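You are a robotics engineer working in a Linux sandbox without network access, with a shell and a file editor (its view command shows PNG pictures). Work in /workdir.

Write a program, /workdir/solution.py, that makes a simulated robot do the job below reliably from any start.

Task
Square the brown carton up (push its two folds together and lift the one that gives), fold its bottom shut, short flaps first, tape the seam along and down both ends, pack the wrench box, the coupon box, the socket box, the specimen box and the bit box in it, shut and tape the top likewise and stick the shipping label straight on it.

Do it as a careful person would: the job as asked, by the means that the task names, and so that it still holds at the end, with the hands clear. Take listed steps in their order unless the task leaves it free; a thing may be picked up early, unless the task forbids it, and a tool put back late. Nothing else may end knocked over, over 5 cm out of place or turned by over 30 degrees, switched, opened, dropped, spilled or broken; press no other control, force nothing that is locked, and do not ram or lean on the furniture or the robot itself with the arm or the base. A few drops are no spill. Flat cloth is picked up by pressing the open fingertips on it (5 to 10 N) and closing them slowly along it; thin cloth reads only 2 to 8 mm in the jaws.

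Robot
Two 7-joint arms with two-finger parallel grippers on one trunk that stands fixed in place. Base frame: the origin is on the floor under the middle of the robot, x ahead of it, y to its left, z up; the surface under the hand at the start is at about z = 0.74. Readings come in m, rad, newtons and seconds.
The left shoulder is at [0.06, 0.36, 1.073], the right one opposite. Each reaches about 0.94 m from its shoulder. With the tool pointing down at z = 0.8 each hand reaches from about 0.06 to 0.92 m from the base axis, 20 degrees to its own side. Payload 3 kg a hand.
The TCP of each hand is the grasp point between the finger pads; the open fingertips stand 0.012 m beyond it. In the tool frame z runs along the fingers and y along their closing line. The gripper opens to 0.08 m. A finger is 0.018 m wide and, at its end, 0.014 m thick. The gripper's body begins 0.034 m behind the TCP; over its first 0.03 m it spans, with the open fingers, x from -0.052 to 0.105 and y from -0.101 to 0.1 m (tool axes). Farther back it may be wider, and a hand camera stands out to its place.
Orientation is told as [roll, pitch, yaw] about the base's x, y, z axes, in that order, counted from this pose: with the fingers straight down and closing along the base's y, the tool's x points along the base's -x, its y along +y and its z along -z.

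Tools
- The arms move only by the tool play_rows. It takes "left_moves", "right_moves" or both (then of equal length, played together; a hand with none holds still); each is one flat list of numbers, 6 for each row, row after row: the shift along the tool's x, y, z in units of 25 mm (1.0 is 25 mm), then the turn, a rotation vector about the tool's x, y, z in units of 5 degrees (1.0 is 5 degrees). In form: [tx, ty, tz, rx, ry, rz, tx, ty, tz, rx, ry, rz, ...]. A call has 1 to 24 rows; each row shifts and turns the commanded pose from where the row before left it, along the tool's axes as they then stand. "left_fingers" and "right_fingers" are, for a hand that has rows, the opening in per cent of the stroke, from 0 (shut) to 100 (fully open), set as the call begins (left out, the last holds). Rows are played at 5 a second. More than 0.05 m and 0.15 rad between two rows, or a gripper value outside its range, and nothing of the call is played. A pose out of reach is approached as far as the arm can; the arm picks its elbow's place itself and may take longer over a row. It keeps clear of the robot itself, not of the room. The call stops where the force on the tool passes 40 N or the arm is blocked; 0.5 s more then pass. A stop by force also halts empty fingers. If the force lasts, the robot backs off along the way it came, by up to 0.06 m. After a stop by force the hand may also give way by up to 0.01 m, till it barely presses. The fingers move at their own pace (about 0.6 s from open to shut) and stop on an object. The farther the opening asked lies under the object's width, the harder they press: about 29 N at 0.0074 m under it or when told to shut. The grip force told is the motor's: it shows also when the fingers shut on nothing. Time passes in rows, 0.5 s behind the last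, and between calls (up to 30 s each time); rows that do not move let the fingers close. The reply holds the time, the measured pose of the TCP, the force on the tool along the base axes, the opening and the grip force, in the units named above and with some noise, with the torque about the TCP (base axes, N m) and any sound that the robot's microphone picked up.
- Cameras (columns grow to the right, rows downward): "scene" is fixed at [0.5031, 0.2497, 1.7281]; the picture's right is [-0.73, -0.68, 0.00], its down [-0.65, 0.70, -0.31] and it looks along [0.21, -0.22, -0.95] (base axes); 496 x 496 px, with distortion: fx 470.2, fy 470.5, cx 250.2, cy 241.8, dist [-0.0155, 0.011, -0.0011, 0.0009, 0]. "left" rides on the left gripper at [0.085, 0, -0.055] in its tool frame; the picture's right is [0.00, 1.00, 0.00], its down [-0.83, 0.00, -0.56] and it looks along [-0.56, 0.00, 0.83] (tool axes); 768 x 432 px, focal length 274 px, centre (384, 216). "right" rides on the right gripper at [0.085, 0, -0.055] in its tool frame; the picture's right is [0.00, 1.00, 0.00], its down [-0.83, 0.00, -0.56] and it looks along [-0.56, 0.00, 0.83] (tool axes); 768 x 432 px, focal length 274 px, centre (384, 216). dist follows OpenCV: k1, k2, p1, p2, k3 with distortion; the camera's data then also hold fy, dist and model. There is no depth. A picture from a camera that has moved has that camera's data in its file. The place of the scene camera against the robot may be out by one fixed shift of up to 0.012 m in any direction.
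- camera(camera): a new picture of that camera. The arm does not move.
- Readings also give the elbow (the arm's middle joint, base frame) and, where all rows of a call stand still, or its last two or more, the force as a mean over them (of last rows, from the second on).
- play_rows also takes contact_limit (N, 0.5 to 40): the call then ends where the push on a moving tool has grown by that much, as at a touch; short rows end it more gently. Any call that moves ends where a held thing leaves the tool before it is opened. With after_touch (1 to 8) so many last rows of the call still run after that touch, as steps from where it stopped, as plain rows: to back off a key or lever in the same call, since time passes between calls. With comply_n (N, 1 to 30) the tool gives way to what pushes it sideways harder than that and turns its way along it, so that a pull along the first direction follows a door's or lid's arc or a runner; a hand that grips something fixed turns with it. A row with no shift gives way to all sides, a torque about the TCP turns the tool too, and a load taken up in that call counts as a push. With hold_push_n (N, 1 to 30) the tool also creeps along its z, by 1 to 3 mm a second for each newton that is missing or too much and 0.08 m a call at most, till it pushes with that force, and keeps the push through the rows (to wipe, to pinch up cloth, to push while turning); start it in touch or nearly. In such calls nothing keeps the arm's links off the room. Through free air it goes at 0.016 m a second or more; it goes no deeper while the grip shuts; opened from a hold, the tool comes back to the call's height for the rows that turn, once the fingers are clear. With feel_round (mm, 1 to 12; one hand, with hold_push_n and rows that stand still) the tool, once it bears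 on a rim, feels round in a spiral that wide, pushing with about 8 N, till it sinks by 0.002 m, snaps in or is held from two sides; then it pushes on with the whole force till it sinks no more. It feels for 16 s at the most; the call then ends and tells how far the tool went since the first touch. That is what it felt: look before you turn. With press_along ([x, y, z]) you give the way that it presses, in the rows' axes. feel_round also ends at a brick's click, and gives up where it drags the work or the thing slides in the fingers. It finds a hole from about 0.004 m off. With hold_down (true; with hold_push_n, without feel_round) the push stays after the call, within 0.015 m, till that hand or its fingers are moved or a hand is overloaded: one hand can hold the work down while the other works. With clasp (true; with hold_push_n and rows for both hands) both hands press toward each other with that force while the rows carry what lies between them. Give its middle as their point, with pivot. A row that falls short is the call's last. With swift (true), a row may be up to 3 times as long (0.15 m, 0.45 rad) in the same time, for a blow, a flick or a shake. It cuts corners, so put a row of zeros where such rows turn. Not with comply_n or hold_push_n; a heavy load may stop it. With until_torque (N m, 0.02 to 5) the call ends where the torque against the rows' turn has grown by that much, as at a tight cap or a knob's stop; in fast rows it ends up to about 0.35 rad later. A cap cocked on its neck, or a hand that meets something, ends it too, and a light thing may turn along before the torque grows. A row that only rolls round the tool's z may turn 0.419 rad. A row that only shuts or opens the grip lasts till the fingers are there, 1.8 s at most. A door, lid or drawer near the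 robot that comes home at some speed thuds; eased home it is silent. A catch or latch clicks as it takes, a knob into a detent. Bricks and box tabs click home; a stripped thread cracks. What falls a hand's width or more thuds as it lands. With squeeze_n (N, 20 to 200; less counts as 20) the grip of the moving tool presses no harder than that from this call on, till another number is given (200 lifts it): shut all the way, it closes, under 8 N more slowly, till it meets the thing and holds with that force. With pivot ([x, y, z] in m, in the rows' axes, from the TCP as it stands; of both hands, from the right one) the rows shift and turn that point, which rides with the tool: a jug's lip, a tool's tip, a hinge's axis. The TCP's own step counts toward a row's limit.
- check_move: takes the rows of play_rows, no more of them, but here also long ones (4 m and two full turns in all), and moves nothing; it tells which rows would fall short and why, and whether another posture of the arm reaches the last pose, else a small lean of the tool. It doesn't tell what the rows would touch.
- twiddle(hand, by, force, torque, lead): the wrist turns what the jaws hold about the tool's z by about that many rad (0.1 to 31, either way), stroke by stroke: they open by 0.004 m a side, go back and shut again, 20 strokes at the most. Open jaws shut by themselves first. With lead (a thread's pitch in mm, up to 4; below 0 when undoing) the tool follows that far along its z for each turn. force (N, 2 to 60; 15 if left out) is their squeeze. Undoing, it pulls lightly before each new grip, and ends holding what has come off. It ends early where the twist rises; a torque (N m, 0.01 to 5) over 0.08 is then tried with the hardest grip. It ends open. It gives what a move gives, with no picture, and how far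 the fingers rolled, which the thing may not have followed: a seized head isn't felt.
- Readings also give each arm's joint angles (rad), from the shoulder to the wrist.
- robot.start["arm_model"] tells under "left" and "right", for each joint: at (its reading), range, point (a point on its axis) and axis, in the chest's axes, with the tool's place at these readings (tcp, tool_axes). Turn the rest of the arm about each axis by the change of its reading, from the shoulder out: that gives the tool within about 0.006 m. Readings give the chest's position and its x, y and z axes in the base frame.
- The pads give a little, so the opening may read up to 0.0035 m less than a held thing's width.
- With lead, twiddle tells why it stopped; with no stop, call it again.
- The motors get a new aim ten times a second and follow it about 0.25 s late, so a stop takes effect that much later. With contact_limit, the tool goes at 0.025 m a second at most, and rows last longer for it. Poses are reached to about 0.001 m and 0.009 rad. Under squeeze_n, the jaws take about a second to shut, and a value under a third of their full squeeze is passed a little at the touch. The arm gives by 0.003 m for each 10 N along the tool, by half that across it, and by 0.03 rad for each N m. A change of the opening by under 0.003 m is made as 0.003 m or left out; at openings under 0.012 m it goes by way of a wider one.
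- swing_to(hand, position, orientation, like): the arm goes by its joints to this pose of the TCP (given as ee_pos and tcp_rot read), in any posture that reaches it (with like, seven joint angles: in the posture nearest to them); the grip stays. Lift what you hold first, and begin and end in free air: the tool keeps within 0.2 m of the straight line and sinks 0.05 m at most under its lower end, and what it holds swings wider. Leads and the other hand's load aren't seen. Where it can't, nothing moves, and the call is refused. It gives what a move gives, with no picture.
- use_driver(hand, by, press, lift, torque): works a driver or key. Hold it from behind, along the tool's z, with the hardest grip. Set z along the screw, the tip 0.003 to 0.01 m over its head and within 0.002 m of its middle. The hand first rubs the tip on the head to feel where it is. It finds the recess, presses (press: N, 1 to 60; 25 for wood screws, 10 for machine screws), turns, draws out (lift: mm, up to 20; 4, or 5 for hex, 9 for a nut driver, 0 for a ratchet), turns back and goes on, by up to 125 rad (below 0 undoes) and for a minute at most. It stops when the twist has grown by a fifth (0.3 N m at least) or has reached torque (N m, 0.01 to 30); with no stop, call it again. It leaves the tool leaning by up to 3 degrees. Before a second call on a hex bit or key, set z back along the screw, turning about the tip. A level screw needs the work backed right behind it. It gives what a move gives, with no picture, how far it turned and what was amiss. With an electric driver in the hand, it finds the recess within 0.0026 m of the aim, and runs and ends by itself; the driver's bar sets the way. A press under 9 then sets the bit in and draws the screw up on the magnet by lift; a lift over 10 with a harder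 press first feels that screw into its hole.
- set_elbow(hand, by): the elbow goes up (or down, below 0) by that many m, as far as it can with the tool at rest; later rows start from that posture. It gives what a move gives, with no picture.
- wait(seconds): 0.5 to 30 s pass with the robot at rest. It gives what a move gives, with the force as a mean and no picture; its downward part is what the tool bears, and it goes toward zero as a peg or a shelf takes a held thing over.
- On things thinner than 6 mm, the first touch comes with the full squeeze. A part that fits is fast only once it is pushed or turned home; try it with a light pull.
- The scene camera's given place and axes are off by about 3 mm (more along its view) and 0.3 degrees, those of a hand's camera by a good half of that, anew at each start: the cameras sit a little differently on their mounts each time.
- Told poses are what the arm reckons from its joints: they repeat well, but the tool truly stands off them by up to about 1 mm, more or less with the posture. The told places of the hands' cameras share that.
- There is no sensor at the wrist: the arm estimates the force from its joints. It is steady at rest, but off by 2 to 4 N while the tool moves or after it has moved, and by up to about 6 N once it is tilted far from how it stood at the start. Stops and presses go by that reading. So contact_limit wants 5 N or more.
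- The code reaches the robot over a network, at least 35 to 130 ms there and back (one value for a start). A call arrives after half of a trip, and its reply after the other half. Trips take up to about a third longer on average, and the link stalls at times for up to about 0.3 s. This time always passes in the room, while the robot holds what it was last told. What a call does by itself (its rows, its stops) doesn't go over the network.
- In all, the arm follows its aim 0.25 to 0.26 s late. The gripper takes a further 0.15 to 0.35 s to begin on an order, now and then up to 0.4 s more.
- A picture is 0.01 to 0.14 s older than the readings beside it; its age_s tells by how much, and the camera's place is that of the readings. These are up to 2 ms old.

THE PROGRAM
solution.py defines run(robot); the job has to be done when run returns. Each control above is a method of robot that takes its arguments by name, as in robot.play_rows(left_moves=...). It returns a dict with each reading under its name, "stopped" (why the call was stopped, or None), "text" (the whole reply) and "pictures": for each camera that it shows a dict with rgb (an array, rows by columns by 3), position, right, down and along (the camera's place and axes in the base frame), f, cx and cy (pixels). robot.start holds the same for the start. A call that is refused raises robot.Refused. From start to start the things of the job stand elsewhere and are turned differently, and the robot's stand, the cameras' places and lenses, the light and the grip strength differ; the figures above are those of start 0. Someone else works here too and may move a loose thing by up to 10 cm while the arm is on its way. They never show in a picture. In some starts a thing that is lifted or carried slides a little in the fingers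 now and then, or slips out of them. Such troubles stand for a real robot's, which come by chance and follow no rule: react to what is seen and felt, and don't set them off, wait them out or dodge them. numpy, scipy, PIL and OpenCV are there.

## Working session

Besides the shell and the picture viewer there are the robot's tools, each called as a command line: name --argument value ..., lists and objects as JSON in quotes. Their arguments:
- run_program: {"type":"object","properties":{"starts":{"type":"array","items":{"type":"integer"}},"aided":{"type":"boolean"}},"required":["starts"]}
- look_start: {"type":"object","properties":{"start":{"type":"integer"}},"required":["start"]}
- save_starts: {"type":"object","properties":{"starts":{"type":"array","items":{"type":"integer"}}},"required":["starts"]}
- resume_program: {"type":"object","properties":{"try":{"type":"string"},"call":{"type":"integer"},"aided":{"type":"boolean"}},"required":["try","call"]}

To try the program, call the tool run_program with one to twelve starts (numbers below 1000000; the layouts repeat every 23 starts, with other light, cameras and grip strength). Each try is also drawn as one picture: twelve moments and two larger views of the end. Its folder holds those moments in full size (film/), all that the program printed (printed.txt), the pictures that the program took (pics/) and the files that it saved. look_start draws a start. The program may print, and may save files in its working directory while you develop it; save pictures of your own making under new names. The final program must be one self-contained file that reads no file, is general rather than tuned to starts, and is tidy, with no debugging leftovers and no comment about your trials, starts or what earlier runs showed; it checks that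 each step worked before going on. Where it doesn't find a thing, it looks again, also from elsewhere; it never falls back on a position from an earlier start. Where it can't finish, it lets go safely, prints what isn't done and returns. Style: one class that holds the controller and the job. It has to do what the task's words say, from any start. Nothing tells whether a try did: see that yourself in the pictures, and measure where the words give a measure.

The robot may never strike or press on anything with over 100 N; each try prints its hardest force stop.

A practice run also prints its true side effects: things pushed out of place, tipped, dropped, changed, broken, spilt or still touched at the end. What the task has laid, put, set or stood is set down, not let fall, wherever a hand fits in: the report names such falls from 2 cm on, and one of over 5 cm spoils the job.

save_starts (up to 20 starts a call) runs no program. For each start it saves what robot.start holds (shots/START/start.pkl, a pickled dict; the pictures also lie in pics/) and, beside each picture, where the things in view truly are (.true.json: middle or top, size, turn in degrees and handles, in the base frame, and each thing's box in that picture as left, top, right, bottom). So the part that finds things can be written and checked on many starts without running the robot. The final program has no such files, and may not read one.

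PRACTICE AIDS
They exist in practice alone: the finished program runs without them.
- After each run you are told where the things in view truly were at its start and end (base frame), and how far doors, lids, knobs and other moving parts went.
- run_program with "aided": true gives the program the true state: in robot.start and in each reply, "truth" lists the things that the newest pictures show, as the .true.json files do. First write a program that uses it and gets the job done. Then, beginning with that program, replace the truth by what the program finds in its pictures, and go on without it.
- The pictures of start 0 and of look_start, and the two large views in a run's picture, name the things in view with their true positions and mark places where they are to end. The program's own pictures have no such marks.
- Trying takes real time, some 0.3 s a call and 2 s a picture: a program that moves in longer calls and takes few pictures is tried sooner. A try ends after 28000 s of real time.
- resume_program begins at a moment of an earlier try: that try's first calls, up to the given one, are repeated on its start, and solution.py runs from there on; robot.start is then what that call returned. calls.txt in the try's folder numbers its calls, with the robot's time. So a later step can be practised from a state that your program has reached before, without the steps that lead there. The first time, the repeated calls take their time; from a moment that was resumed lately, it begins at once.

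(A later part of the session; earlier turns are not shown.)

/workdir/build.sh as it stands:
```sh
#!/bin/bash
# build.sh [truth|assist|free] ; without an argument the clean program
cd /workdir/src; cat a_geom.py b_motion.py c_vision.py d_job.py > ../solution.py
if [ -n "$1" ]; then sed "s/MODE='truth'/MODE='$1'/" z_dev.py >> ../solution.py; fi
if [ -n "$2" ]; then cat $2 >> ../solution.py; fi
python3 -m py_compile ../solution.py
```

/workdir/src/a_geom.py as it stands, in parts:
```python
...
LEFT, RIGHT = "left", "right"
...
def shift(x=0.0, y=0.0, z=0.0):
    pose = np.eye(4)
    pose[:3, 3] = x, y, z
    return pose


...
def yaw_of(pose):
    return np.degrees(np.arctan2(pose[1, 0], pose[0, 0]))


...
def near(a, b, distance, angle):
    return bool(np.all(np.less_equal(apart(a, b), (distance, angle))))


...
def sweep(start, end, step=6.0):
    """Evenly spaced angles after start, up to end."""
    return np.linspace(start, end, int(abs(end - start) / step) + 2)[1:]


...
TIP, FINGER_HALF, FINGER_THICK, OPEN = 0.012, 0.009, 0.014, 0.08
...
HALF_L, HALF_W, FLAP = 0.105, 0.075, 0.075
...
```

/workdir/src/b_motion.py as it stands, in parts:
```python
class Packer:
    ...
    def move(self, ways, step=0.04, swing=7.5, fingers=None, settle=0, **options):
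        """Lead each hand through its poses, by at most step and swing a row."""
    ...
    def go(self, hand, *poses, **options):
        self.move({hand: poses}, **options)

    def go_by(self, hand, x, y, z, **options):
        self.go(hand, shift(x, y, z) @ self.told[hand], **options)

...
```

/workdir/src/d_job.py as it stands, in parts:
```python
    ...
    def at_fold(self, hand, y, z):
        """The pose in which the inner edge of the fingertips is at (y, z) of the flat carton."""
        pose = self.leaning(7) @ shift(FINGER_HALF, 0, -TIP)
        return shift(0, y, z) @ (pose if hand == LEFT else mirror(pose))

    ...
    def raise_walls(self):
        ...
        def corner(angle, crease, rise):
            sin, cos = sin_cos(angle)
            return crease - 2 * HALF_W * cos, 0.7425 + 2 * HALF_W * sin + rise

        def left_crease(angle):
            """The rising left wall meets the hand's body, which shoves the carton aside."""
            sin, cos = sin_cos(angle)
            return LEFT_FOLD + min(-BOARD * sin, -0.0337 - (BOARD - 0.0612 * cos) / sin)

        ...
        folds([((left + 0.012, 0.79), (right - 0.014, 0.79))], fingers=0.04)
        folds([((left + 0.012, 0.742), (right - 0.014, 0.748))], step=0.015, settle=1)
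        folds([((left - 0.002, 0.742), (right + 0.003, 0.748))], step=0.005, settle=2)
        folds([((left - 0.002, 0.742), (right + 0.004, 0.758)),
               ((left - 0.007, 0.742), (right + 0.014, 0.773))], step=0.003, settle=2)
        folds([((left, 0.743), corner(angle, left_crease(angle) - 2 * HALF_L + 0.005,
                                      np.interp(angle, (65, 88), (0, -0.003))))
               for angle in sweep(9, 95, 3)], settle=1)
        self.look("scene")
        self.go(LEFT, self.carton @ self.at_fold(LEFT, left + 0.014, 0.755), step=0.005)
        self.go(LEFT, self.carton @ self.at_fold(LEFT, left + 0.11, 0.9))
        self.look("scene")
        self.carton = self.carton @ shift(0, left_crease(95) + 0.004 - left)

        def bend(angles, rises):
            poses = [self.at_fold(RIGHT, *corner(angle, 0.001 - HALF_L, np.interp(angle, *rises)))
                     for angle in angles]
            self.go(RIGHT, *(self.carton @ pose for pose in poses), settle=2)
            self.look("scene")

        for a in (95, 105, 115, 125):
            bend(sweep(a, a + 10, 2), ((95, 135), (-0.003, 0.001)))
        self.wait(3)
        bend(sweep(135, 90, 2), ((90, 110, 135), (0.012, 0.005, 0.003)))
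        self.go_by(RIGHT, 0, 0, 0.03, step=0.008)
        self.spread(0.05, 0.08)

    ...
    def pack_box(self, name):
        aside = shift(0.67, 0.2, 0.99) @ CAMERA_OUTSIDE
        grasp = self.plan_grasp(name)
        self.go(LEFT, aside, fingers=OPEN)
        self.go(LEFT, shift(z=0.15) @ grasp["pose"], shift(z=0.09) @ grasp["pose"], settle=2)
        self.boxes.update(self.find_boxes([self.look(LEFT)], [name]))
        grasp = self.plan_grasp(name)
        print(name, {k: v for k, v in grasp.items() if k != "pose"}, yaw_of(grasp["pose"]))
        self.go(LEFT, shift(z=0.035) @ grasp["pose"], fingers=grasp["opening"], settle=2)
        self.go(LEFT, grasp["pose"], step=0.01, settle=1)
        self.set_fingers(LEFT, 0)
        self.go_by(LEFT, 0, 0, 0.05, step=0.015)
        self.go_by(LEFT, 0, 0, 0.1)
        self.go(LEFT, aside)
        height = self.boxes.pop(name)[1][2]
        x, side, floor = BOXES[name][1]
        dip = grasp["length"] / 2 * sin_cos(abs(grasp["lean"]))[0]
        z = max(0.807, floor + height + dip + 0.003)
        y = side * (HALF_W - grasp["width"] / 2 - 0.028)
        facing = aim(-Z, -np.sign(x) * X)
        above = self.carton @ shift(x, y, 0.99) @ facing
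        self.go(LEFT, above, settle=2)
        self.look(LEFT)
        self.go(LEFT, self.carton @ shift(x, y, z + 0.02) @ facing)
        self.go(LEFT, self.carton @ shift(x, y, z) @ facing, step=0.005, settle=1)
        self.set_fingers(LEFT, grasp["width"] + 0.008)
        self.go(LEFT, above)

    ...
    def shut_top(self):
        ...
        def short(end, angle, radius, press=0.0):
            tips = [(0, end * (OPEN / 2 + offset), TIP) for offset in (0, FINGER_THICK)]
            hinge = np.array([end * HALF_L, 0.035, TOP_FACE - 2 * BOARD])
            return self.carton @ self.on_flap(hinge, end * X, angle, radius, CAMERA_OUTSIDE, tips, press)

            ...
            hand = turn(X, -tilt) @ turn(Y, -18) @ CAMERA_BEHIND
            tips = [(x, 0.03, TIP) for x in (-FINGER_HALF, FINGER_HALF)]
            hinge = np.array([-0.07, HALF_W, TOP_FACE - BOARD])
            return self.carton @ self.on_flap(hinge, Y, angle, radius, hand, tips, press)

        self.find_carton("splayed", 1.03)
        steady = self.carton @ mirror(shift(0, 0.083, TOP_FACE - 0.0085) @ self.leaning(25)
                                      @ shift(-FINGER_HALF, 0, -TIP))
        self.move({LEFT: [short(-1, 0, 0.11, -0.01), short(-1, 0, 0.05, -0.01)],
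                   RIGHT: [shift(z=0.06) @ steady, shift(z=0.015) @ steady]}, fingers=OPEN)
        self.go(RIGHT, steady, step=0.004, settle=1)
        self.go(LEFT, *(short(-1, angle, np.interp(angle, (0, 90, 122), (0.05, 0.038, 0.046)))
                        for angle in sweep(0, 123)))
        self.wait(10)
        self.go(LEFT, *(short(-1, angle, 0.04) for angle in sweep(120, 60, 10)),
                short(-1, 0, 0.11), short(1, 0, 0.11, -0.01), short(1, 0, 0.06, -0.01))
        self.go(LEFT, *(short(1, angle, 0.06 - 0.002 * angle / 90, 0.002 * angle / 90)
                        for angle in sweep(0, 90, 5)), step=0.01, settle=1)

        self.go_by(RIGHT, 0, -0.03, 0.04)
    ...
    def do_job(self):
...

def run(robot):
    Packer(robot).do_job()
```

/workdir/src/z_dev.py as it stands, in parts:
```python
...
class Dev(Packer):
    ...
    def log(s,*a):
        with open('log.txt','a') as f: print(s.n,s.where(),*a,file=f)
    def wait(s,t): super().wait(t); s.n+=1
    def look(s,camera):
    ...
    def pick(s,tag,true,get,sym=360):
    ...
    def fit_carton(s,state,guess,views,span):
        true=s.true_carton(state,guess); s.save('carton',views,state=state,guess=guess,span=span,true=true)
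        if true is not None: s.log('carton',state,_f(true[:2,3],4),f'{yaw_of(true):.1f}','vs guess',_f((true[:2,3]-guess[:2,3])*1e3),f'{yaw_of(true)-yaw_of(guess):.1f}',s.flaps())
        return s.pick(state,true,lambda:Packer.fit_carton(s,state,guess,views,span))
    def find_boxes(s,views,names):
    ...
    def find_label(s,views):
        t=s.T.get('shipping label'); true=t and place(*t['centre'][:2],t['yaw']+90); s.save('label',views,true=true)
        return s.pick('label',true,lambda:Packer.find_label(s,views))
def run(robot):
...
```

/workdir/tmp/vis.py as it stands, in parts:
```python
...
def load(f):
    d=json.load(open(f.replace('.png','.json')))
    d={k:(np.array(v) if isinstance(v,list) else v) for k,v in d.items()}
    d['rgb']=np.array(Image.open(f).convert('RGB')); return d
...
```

resume_program --try "045_start9" --call 12 --aided true

```text
start 9: the program ran to its end; ended at 59 s after 30 calls; force stops 0; side effects: none; picture: runs/046_start9/film.png
truly, at the start (base frame, m): brown carton middle [0.72, -0.01, 0.742], turned -90.0 degrees; wrench box middle [0.755, 0.295, 0.751], turned 1.0 degrees; brown carton inside top [0.678, -0.01, 0.818], turned -90.0 degrees; coupon box middle [0.71, 0.195, 0.752], turned -92.0 degrees; socket box middle [0.625, 0.195, 0.756], turned -87.0 degrees; specimen box middle [0.79, 0.195, 0.755], turned -86.0 degrees; bit box middle [0.87, 0.195, 0.754], turned -93.0 degrees; shipping label middle [0.893, -0.345, 0.815], turned -90.0 degrees; brown carton back bottom flap middle [0.634, -0.16, 0.751], turned to 0.0 degrees (shut 90.0, open 0.0); brown carton back wall middle [0.72, -0.16, 0.751], turned to 178.0 degrees (shut 90.0, open 0.0); brown carton left bottom flap middle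 [0.638, 0.02, 0.748], turned to 0.0 degrees (shut 90.0, open 0.0); brown carton front bottom flap middle [0.634, -0.01, 0.742], turned to 0.0 degrees (shut 90.0, open 0.0); brown carton left wall middle [0.72, 0.02, 0.748], turned to 2.0 degrees (shut 90.0, open 0.0); brown carton back top flap middle [0.806, -0.16, 0.751], turned to 0.0 degrees (shut 90.0, open 0.0)
truly, at the end (base frame, m): wrench box middle [0.755, 0.295, 0.751], turned 1.0 degrees; coupon box middle [0.71, 0.195, 0.752], turned -92.0 degrees; socket box middle [0.625, 0.195, 0.756], turned -87.0 degrees; specimen box middle [0.79, 0.195, 0.755], turned -86.0 degrees; bit box middle [0.87, 0.195, 0.754], turned -93.0 degrees; shipping label middle [0.893, -0.345, 0.815], turned -90.0 degrees; brown carton back wall middle [0.681, -0.056, 0.895], turned to 90.2 degrees (shut 90.0, open 0.0); brown carton back top flap middle [0.767, -0.055, 0.895], turned to 0.0 degrees (shut 90.0, open 0.0); brown carton left wall middle [0.681, 0.051, 0.819], turned to 89.8 degrees (shut 90.0, open 0.0); brown carton back bottom flap middle [0.595, -0.056, 0.895], turned to 0.0 degrees (shut 90.0, open 0.0); brown carton right wall middle [0.682, -0.162, 0.819], turned to 89.8 degrees (shut 90.0, open 0.0); brown carton left top flap middle [0.763, 0.052, 0.819], turned to 0.0 degrees (shut 90.0, open 0.0); brown carton left bottom flap middle [0.598, 0.051, 0.819], turned to 0.0 degrees (shut 90.0, open 0.0); brown carton right bottom flap middle [0.599, -0.163, 0.818], turned to -0.0 degrees (shut 90.0, open 0.0); brown carton right top flap middle [0.764, -0.162, 0.818], turned to 0.0 degrees (shut 90.0, open 0.0); brown carton front top flap middle [0.767, -0.055, 0.742], turned to 0.1 degrees (shut 90.0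, open 0.0)
truly, parts that move: brown carton back bottom flap turns from 90 (shut) to 0 (open) degrees: 0 at the start, 0 to 0 on the way, 0 at the end; brown carton back wall turns from 90 (shut) to 0 (open) degrees: 178 at the start, 45 to 178 on the way, 90.2 at the end; brown carton left bottom flap turns from 90 (shut) to 0 (open) degrees: 0 at the start, 0 to 0 on the way, 0 at the end; brown carton front bottom flap turns from 90 (shut) to 0 (open) degrees: 0 at the start, 0 to 0.1 on the way, 0.1 at the end; brown carton left wall turns from 90 (shut) to 0 (open) degrees: 2 at the start, 2 to 125.5 on the way, 89.8 at the end; brown carton back top flap turns from 90 (shut) to 0 (open) degrees: 0 at the start, 0 to 0 on the way, 0 at the end; brown carton left top flap turns from 90 (shut) to 0 (open) degrees: 0 at the start, 0 to 0 on the way, 0 at the end; brown carton front top flap turns from 90 (shut) to 0 (open) degrees: 0 at the start, 0 to 0.1 on the way, 0.1 at the end
```

```bash
cd /workdir; cat > dev/log.sh <<'EOF'
#!/bin/bash
# log.sh RUN|last [from [to]] : compact log
d=$(ls -d /workdir/runs/${1/last/}* | tail -1)
awk -v a=${2:-0} -v b=${3:-9999} '$1>=a && $1<=b' $d/log.txt | sed -E 's/ q\[[^]]*\]//g; s/(back|front|left|right)\.[bt]:-?0 ?//g' | cut -c1-200
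EOF
chmod +x dev/log.sh; dev/log.sh last 4
```

```text
4 raise_walls:377 18s l e[0.5 0.5 1.4] F[-1 2 0] g40.0 r e[-0.3 -0.2 0.4] F[0 -0 4] g40.0
5 raise_walls:378 20s l e[0.2 0.6 0.9] F[1 1 1] g40.0 r e[-0.3 -0.1 0.2] F[1 1 2] g40.0
6 raise_walls:379 22s l e[1.0 2.8 0.9] F[0 6 -1] g40.0 r e[0.2 -1.5 0.5] F[-0 -4 0] g40.0
7 raise_walls:380 25s l e[2.2 9.5 1.0] F[-0 17 1] g40.0 r e[0.4 -8.1 1.9] F[2 -16 3] g40.0
8 raise_walls:382 30s l e[2.9 6.5 5.2] F[-2 13 8] g40.0 r e[0.2 -3.8 1.9] F[0 -10 0] g40.0
9 raise_walls:382 32s l e[1.7 4.8 3.1] F[1 11 4] g40.0 r e[0.7 -1.1 5.6] F[0 -6 8] g40.0
10 raise_walls:385 look scene back.w:86 left.w:94 right.w:94
11 raise_walls:386 34s l e[0.0 0.8 0.9] F[-0 0 -0] g40.0
12 raise_walls:387 35s l e[-0.3 0.1 0.7] F[0 1 -1] g40.0
13 raise_walls:388 look scene back.w:85 left.w:95 right.w:95
14 raise_walls:398 38s r e[0.0 1.7 4.7] F[2 -1 7] g40.0
15 raise_walls:398 look scene back.w:74 left.w:106 right.w:106
16 raise_walls:398 40s r e[-0.4 1.7 3.9] F[1 2 4] g40.0
17 raise_walls:398 look scene back.w:64 left.w:116 right.w:116
18 raise_walls:398 42s r e[-0.6 1.2 3.6] F[0 2 6] g40.0
19 raise_walls:398 look scene back.w:54 left.w:126 right.w:126
20 raise_walls:398 44s r e[-1.1 -0.2 3.4] F[-1 -2 6] g40.0
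21 raise_walls:398 look scene back.w:45 right.w:135
23 raise_walls:400 53s r e[-0.4 1.1 1.6] F[-0 1 2] g40.0
24 raise_walls:400 54s r e[-0.8 0.6 1.5] F[1 2 3] g40.0
25 raise_walls:400 look scene back.w:90 left.w:90 right.w:90
26 raise_walls:401 56s r e[-1.1 0.2 0.8] F[2 -2 2] g40.0
27 raise_walls:402 57s l e[-0.5 -0.1 1.7] F[0 2 -0] g40.0 r e[-0.1 0.1 1.7] F[1 0 0] g40.0
28 find_carton:289 59s l e[-0.2 0.1 1.0] F[1 2 -1] g79.9 r e[0.1 0.1 1.0] F[-0 3 2] g79.9
29 find_carton:290 look left back.w:90 left.w:90 right.w:90
30 find_carton:290 look right back.w:90 left.w:90 right.w:90
30 fit_carton:853 carton lying [0.6813 -0.0557] 0.0 vs guess [0.3 2.9] 0.0 back.w:90 left.w:90 right.w:90
```

```bash
cd /workdir/src; python3 - <<'EOF'
s=open('d_job.py').read()
old=s[s.index('        self.look("scene")\n        self.go(LEFT, self.carton @ self.at_fold(LEFT, left + 0.014'):s.index("        self.go_by(RIGHT, 0, 0, 0.03, step=0.008)")]
new='''        self.go(LEFT, self.carton @ self.at_fold(LEFT, left + 0.014, 0.755), step=0.005)
        self.go(LEFT, self.carton @ self.at_fold(LEFT, left + 0.11, 0.9))
        self.carton = self.carton @ shift(0, left_crease(95) + 0.005 - left)

        def bend(angles, rises):
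            poses = [self.at_fold(RIGHT, *corner(angle, -HALF_L, np.interp(angle, *rises)))
                     for angle in angles]
            self.go(RIGHT, *(self.carton @ pose for pose in poses))

        bend(sweep(95, 135, 2), ((95, 135), (-0.003, 0.001)))
        self.wait(3)
        bend(sweep(135, 90, 3), ((90, 110, 135), (0.012, 0.005, 0.003)))
'''
open('d_job.py','w').write(s.replace(old,new))
s=open('z_dev.py').read()
s=s.replace("        return s.pick(state,true,","        if s.MODE=='truth' and true is not None and not near(true,guess,span,30): raise RuntimeError(f'{state} far off')\n        return s.pick(state,true,")
open('z_dev.py','w').write(s)
EOF
cd ..; ./build.sh truth
```

```text
(no output)
```

run_program --starts '[9]' --aided true

```text
start 9: the program crashed; ended at 484 s after 242 calls; force stops 0; side effects: sp carton back top is still touched; sp carton front top is still touched; picture: runs/047_start9/film.png
truly, at the start (base frame, m): brown carton middle [0.72, -0.01, 0.742], turned -90.0 degrees; wrench box middle [0.755, 0.295, 0.751], turned 1.0 degrees; brown carton inside top [0.678, -0.01, 0.818], turned -90.0 degrees; coupon box middle [0.71, 0.195, 0.752], turned -92.0 degrees; socket box middle [0.625, 0.195, 0.756], turned -87.0 degrees; specimen box middle [0.79, 0.195, 0.755], turned -86.0 degrees; bit box middle [0.87, 0.195, 0.754], turned -93.0 degrees; shipping label middle [0.893, -0.345, 0.815], turned -90.0 degrees; brown carton back bottom flap middle [0.634, -0.16, 0.751], turned to 0.0 degrees (shut 90.0, open 0.0); brown carton back wall middle [0.72, -0.16, 0.751], turned to 178.0 degrees (shut 90.0, open 0.0); brown carton left bottom flap middle [0.638, 0.02, 0.748], turned to 0.0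 degrees (shut 90.0, open 0.0); brown carton front bottom flap middle [0.634, -0.01, 0.742], turned to 0.0 degrees (shut 90.0, open 0.0); brown carton left wall middle [0.72, 0.02, 0.748], turned to 2.0 degrees (shut 90.0, open 0.0); brown carton back top flap middle [0.806, -0.16, 0.751], turned to 0.0 degrees (shut 90.0, open 0.0)
truly, at the end (base frame, m): brown carton middle [0.666, 0.013, 0.79], turned 2.0 degrees; shipping label middle [0.893, -0.345, 0.815], turned -90.0 degrees; brown carton left top flap middle [0.604, -0.065, 0.834], turned to 89.7 degrees (shut 90.0, open 0.0); brown carton left wall middle [0.566, -0.069, 0.79], turned to 87.4 degrees (shut 90.0, open 0.0); brown carton front top flap middle [0.668, -0.025, 0.838], turned to 90.0 degrees (shut 90.0, open 0.0); brown carton back top flap middle [0.678, -0.102, 0.838], turned to 89.5 degrees (shut 90.0, open 0.0); brown carton back wall middle [0.679, -0.14, 0.79], turned to 92.6 degrees (shut 90.0, open 0.0); brown carton right top flap middle [0.742, -0.062, 0.834], turned to 89.7 degrees (shut 90.0, open 0.0); red tape gun middle [0.745, -0.476, 0.769], turned 10.0 degrees; brown carton right wall middle [0.78, -0.059, 0.79], turned to 87.4 degrees (shut 90.0, open 0.0); label feeder middle [0.926, -0.345, 0.777], turned -90.0 degrees
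truly, parts that move: brown carton back bottom flap turns from 90 (shut) to 0 (open) degrees: 0 at the start, -2.1 to 90.4 on the way, 90 at the end; brown carton back wall turns from 90 (shut) to 0 (open) degrees: 178 at the start, 45 to 178 on the way, 92.6 at the end; brown carton left bottom flap turns from 90 (shut) to 0 (open) degrees: 0 at the start, 0 to 152.4 on the way, 89.7 at the end; brown carton front bottom flap turns from 90 (shut) to 0 (open) degrees: 0 at the start, 0 to 90.4 on the way, 90 at the end; brown carton left wall turns from 90 (shut) to 0 (open) degrees: 2 at the start, 2 to 96.4 on the way, 87.4 at the end; brown carton back top flap turns from 90 (shut) to 0 (open) degrees: 0 at the start, -140.2 to 90 on the way, 89.5 at the end; brown carton left top flap turns from 90 (shut) to 0 (open) degrees: 0 at the start, 0 to 116 on the way, 89.7 at the end; brown carton front top flap turns from 90 (shut) to 0 (open) degrees: 0 at the start, -145.1 to 90 on the way, 90 at the end
wrench {'free': np.float64(0.013899164175593212), 'width': 0.036, 'length': 0.15, 'lean': 0, 'opening': 0.05399999999999999} 1.0
coupon {'free': np.float64(0.008549125330536908), 'width': 0.04, 'length': 0.09, 'lean': 0, 'opening': 0.05} 88.0
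socket {'free': np.float64(0.056203422287305675), 'width': 0.052, 'length': 0.08, 'lean': 0, 'opening': 0.06999999999999999} 93.0
specimen {'free': np.float64(0.010481532252392374), 'width': 0.04, 'length': 0.072, 'lean': 0, 'opening': 0.057999999999999996} 93.99999999999999
bit {'free': np.float64(0.040900126541497495), 'width': 0.06, 'length': 0.045, 'lean': 15, 'opening': 0.078} 177.0
Traceback (most recent call last):
  File "solution.py", line 862, in run
    Dev(robot).do_job()
    ~~~~~~~~~~~~~~~~~^^
  File "solution.py", line 760, in do_job
    self.tape_seam(TOP_FACE)
    ~~~~~~~~~~~~~~^^^^^^^^^^
  File "solution.py", line 551, in tape_seam
    self.take_gun()
    ~~~~~~~~~~~~~^^
  File "solution.py", line 520, in take_gun
    self.gun = self.find_gun([self.look(RIGHT)])
               ~~~~~~~~~~~~~^^^^^^^^^^^^^^^^^^^^
  File "solution.py", line 857, in find_gun
    return s.pick('gun',true,lambda:Packer.find_gun(s,views))
           ~~~~~~^^^^^^^^^^^^^^^^^^^^^^^^^^^^^^^^^^^^^^^^^^^^
  File "solution.py", line 839, in pick
    t0=time.process_time(); got=get(); dt=time.process_time()-t0
                                ~~~^^
  File "solution.py", line 857, in <lambda>
    return s.pick('gun',true,lambda:Packer.find_gun(s,views))
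                                    ~~~~~~~~~~~~~~~^^^^^^^^^
  File "solution.py", line 281, in find_gun
    raise NotImplementedError
NotImplementedError
```

```bash
cd /workdir; dev/log.sh last 28 | grep -v " look left\| look right" | awk '{ if ($0 ~ /carton|heard|F\[[^]]*-?[0-9][0-9][^]]*\]/ || $0 ~ /F\[[^]]*[6-9][^]]*\]/) print }' | sed -E 's/fit_carton:[0-9]+ //' | cut -c1-190; python3 dev/sheet.py last 2 0.7 right -3:
```

```text
29 find_carton:289 51s l e[0.4 -0.0 -0.2] F[0 2 -0] g79.9 r e[-0.3 -0.2 1.1] F[1 -0 1] g79.9
31 carton lying [0.6813 -0.0597] 0.0 vs guess [0.2 -2.2] 0.0 back.w:92 left.w:88 right.w:88
34 turn_over:428 57s l e[1.9 4.6 -0.9] F[0 11 -0] g50.0 r e[0.7 -4.3 1.5] F[1 -7 2] g50.0
35 turn_over:429 59s l e[2.0 3.9 -1.0] F[2 9 -3] g50.0 r e[-0.2 -4.5 0.3] F[1 -5 1] g50.0
36 turn_over:431 63s l e[1.5 3.7 -0.8] F[-0 10 -0] g50.0 r e[0.8 -4.2 0.2] F[0 -5 -1] g50.0
37 turn_over:433 64s l e[1.8 4.6 -1.2] F[-2 10 0] g50.0 r e[0.6 -3.4 0.7] F[3 -6 -1] g50.0
38 turn_over:434 66s l e[2.1 4.1 0.6] F[-2 10 4] g50.0 r e[1.2 -3.8 1.5] F[3 -4 1] g50.0
41 find_carton:289 71s l e[0.4 -0.2 -0.3] F[1 2 -1] g79.9 r e[-0.1 -0.3 0.9] F[0 1 2] g79.9
43 carton standing [0.6691 -0.0595] -0.2 vs guess [4.1 0.5] -0.2 back.w:89 left.w:91 right.w:91
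46 fold_bottom_short_flaps:469 82s l e[0.0 -2.7 0.9] F[-1 -3 4] g79.9 r e[-0.7 2.6 1.9] F[0 4 6] g79.9
47 fold_bottom_short_flaps:469 83s l e[-0.0 -3.9 2.2] F[1 -6 8] g79.9 r e[-0.6 3.4 3.4] F[-1 7 9] g79.9
51 find_carton:289 102s l e[-0.2 0.0 -0.7] F[0 0 -2] g79.9 r e[-0.3 0.1 0.7] F[1 1 2] g79.9
53 carton short flaps folded [0.6687 -0.0592] -0.3 vs guess [-0.4 0.3] -0.1 back.w:90 left.b:92 left.w:90 right.b:92 right.w:90
62 find_carton:289 119s l e[-0.7 -0.4 -0.5] F[0 2 0] g79.9 r e[0.5 0.0 0.2] F[0 -0 2] g79.9
64 carton lengthwise [0.6757 -0.0646] -1.0 vs guess [3.7 0.4] -1.0 back.w:93 front.t:1 left.b:92 left.w:87 right.b:92 right.w:87
66 fold_bottom_long_flaps:498 126s l e[0.7 0.2 2.4] F[-0 5 5] g79.9 r e[1.6 -2.0 3.0] F[1 -3 8] g79.9
70 find_carton:289 142s l e[-0.3 -0.4 0.2] F[1 1 -0] g79.9 r e[0.2 -1.0 0.6] F[-1 -0 2] g79.9
72 carton long flaps folded [0.6751 -0.0655] -1.9 vs guess [-0.7 -0.8] -0.9 back.b:52 back.t:1 back.w:93 front.b:52 left.b:92 left.w:87 right.b:92 right.w:87
75 fold_bottom_long_flaps:506 149s l e[0.0 -1.4 4.0] F[0 0 11] g49.3
78 carton ('held', 0.9155) [0.6750 -0.0660] -2.1 vs guess [-0.0 -0.5] -0.2 back.b:90 back.t:1 back.w:93 front.b:90 left.b:92 right.b:92 right.w:87
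88 tape_seam:553 171s r e[-0.3 -0.3 0.2] F[3 2 -6] g22.0
92 tape_seam:558 176s r e[1.5 -1.0 1.2] F[7 4 -5] g22.0
93 tape_seam:560 181s r e[-0.9 0.2 3.0] F[4 4 4] g22.0 heard: rip, rip, rip, rip
98 tape_seam:567 189s l e[0.3 -0.4 4.4] F[-0 2 10] g79.9
99 tape_seam:569 194s r e[-0.8 -0.3 3.9] F[3 3 8] g22.0 heard: rip, rip, rip, rip
100 tape_seam:569 200s r e[-3.0 0.0 -0.2] F[0 4 -3] g22.0 heard: rip, rip, rip
101 tape_seam:571 205s r e[-1.5 -0.6 -0.5] F[-0 3 -4] g22.0 heard: rip
103 tape_seam:573 212s r e[-1.0 -0.6 0.4] F[3 3 -5] g22.0 heard: snap
112 find_carton:289 232s l e[0.1 -0.9 -0.8] F[2 1 -0] g79.9 r e[-0.5 -0.7 0.9] F[2 -1 0] g79.9
114 carton bottom taped [0.6752 -0.0652] -1.6 vs guess [0.2 0.8] 0.5 back.b:90 back.w:93 front.b:90 front.t:1 left.b:92 left.w:87 right.b:91 right.w:87
118 turn_over:428 242s l e[1.6 3.6 -0.5] F[-0 10 -1] g50.0 r e[0.4 -5.0 0.9] F[2 -3 2] g50.0
119 turn_over:429 244s l e[1.0 3.8 -0.5] F[1 10 -3] g50.0 r e[-0.2 -4.7 0.7] F[1 -6 1] g50.0
120 turn_over:431 249s l e[1.4 2.9 -0.8] F[-1 11 -1] g50.0 r e[1.5 -5.4 -0.1] F[4 -5 -1] g50.4
121 turn_over:431 252s l e[1.3 2.8 -0.3] F[-1 11 -2] g50.0 r e[0.7 -5.3 1.4] F[3 -7 1] g50.0
122 turn_over:433 253s l e[0.9 3.4 -1.2] F[1 9 -0] g50.0 r e[0.9 -4.7 1.4] F[1 -6 2] g50.0
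123 turn_over:434 255s l e[1.5 3.2 1.2] F[0 9 4] g50.0 r e[0.9 -5.1 2.5] F[2 -8 4] g50.0
126 find_carton:289 260s l e[0.0 -0.1 -0.4] F[0 0 -1] g79.9 r e[0.0 -0.8 1.5] F[2 1 3] g79.9
128 carton upright [0.6738 -0.0650] 0.8 vs guess [1.8 0.0] 0.8 back.t:1 back.w:93 front.b:90 front.t:1 left.w:87 right.w:87
134 find_carton:289 283s l e[-0.2 -0.3 -0.7] F[0 1 -0] g79.9 r e[-0.3 0.2 -0.1] F[0 -1 2] g79.9
136 carton splayed [0.6733 -0.0650] 1.9 vs guess [-0.5 -0.0] 1.1 back.b:90 back.t:-85 back.w:93 front.t:-88 left.w:87 right.w:87
214 find_carton:289 419s l e[-0.6 -0.5 -0.9] F[0 1 -1] g79.6 r e[0.2 -0.7 0.3] F[0 3 2] g79.9
216 carton splayed [0.6724 -0.0639] 3.0 vs guess [-0.8 1.2] 1.1 back.t:-84 back.w:93 front.b:90 front.t:-87 left.w:87 right.w:87
218 shut_top:680 423s r e[0.8 -1.7 6.2] F[-4 -2 10] g79.9
219 shut_top:681 428s l e[0.1 -1.4 1.8] F[-2 1 6] g79.9
222 shut_top:686 447s l e[2.3 -0.4 13.1] F[-3 8 25] g79.2
228 shut_top:693 459s r e[0.3 0.5 3.1] F[3 2 6] g25.6
233 shut_top:701 473s l e[0.8 -1.5 2.3] F[-0 0 6] g59.4
234 shut_top:701 475s l e[0.9 -2.5 4.2] F[0 0 8] g59.4
239 carton ('held', 0.8425) [0.6725 -0.0634] 3.1 vs guess [0.1 0.4] 0.1 back.b:90 back.t:90 back.w:93 front.b:90 front.t:90 left.b:90 left.t:90 left.w:87
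/workdir/runs/047_start9 18 (1074, 604)
```

View /workdir/tmp/m.png

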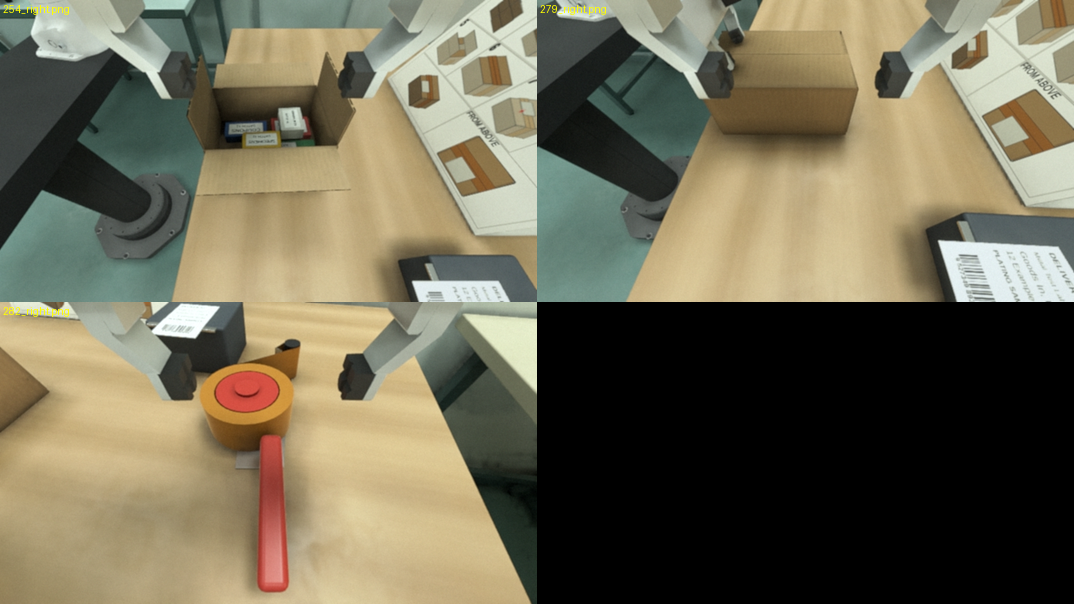

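```bash
cd /workdir; python3 - <<'EOF'
import pickle,glob
for f in sorted(glob.glob('runs/047_start9/rec_*')):
    r=pickle.load(open(f,'rb'))
    if r.get('state')=='splayed':
        print(f,r['true'][:2,3])
        for k,t in r['T'].items():
            if 'box' in k: print('  ',k,t['centre'],t['yaw'],t['tilt'],t['foot_top_z'])
EOF
dev/log.sh last 137 213 | grep -v look | awk '{ if ($0 ~ /heard|F\[[^]]*-?[0-9][0-9][^]]*\]/ || $0 ~ /F\[[^]]*[5-9][^]]*\]/) print }'; du -sh runs; python3 dev/sheet.py last 3 0.55 left 8:20
```

```text
runs/047_start9/rec_016_carton.pkl [ 0.673275   -0.06502684]
   wrench box [0.755, 0.295, 0.751] 1.0 0 [0.74, 0.762]
   coupon box [0.71, 0.195, 0.752] -92.0 0 [0.74, 0.764]
   socket box [0.625, 0.195, 0.756] -87.0 0 [0.74, 0.772]
   specimen box [0.79, 0.195, 0.755] -86.0 0 [0.74, 0.77]
   bit box [0.87, 0.195, 0.754] -93.0 0 [0.74, 0.768]
runs/047_start9/rec_022_carton.pkl [ 0.67244709 -0.06385495]
   wrench box [0.695, -0.091, 0.759] -177.0 0 [0.748, 0.77]
   coupon box [0.626, -0.04, 0.759] -177.0 0 [0.747, 0.772]
   socket box [0.721, -0.041, 0.763] 4.0 0 [0.747, 0.78]
   specimen box [0.661, -0.092, 0.785] -177.0 0 [0.77, 0.8]
   bit box [0.719, -0.045, 0.793] -86.0 0 [0.779, 0.808]
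364M	runs
/workdir/runs/047_start9 24 (1266, 948)
```

View /workdir/tmp/m.png

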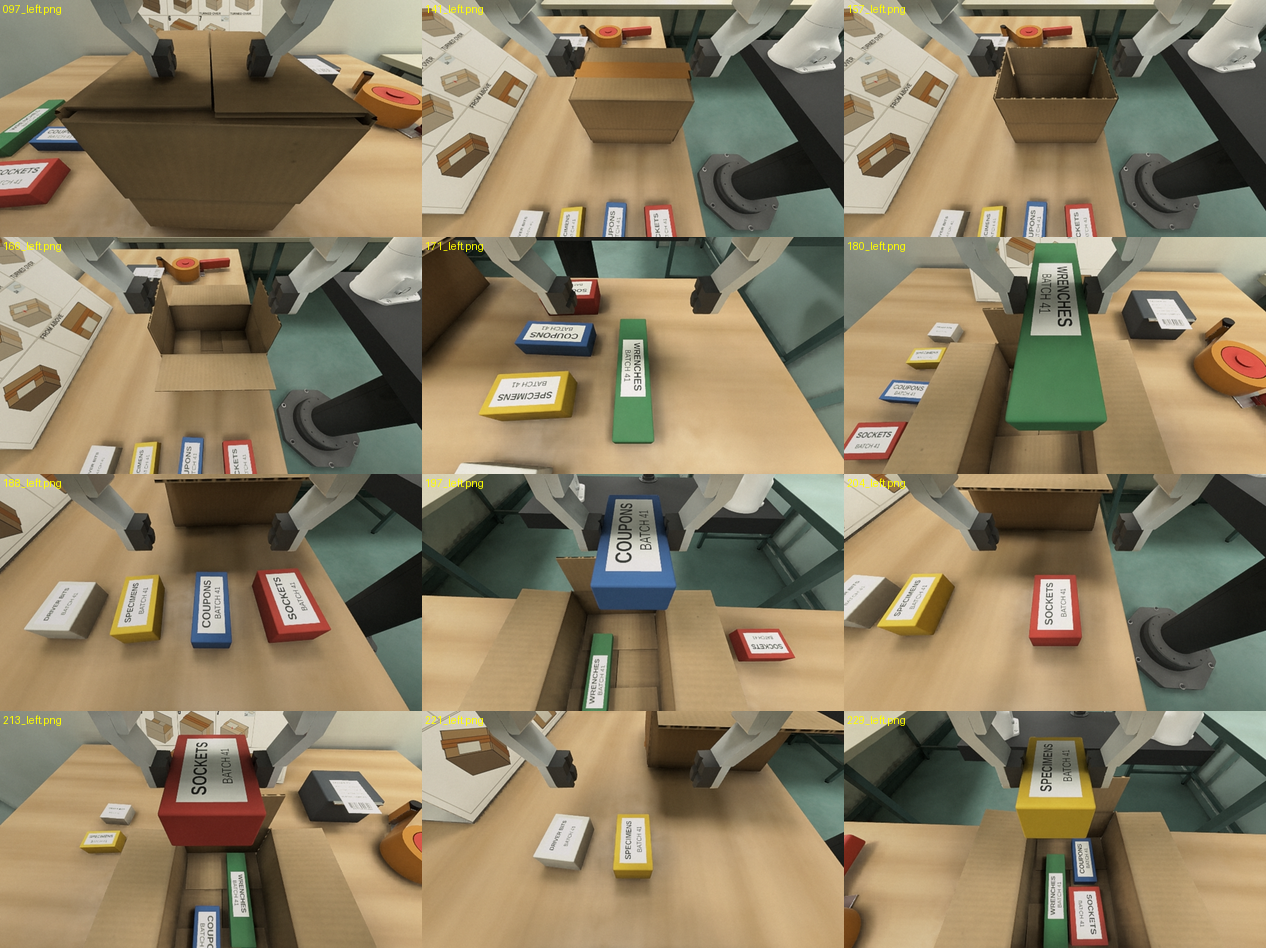

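```bash
cd /workdir/src; df -h /workdir | tail -1; python3 - <<'EOF'
s=open('d_job.py').read()
s=s.replace('''        self.move({LEFT: [short(-1, 0, 0.11, -0.01), short(-1, 0, 0.05, -0.01)],
                   RIGHT: [shift(z=0.06) @ steady, shift(z=0.015) @ steady]}, fingers=OPEN)
        self.go(RIGHT, steady, step=0.004, settle=1)
''','''        self.go(RIGHT, shift(z=0.06) @ steady, shift(z=0.015) @ steady, fingers=0.016)
        self.go(RIGHT, steady, step=0.004, settle=1)
        self.go(LEFT, short(-1, 0, 0.11, -0.01), short(-1, 0, 0.05, -0.01), fingers=OPEN)
''')
s=s.replace("        self.wait(3)\n","        self.wait(7)\n")
s=s.replace('''print(name, {k: v for k, v in grasp.items() if k != "pose"}, yaw_of(grasp["pose"]))''','''print(name, f"free {grasp['free']*1e3:.0f} w {grasp['width']} lean {grasp['lean']} yaw {yaw_of(grasp['pose']):.0f}", end="; ")''')
open('d_job.py','w').write(s)
s=open('z_dev.py').read()
s=s.replace("        return s.pick('gun',true,","        if true is None and s.MODE=='truth' and s.gun is not None: return s.gun\n        return s.pick('gun',true,")
s=s.replace("        return s.pick('label',true,","        if true is None and s.MODE=='truth' and s.label is not None: return s.label\n        return s.pick('label',true,")
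s=s.replace("def run(robot):\n    Dev(robot).do_job()","""def run(robot):
    s=Dev(robot)
    try: s.do_job()
    except Exception as e:
        import traceback; print('FAILED',s.n,repr(e)[:200],[f'{f.name}:{f.lineno}' for f in traceback.extract_tb(e.__traceback__)][1:5])""")
open('z_dev.py','w').write(s)
EOF
cd ..; ./build.sh truth
```

```text
/dev/vda        252G  1.8G   80G   3% /
```

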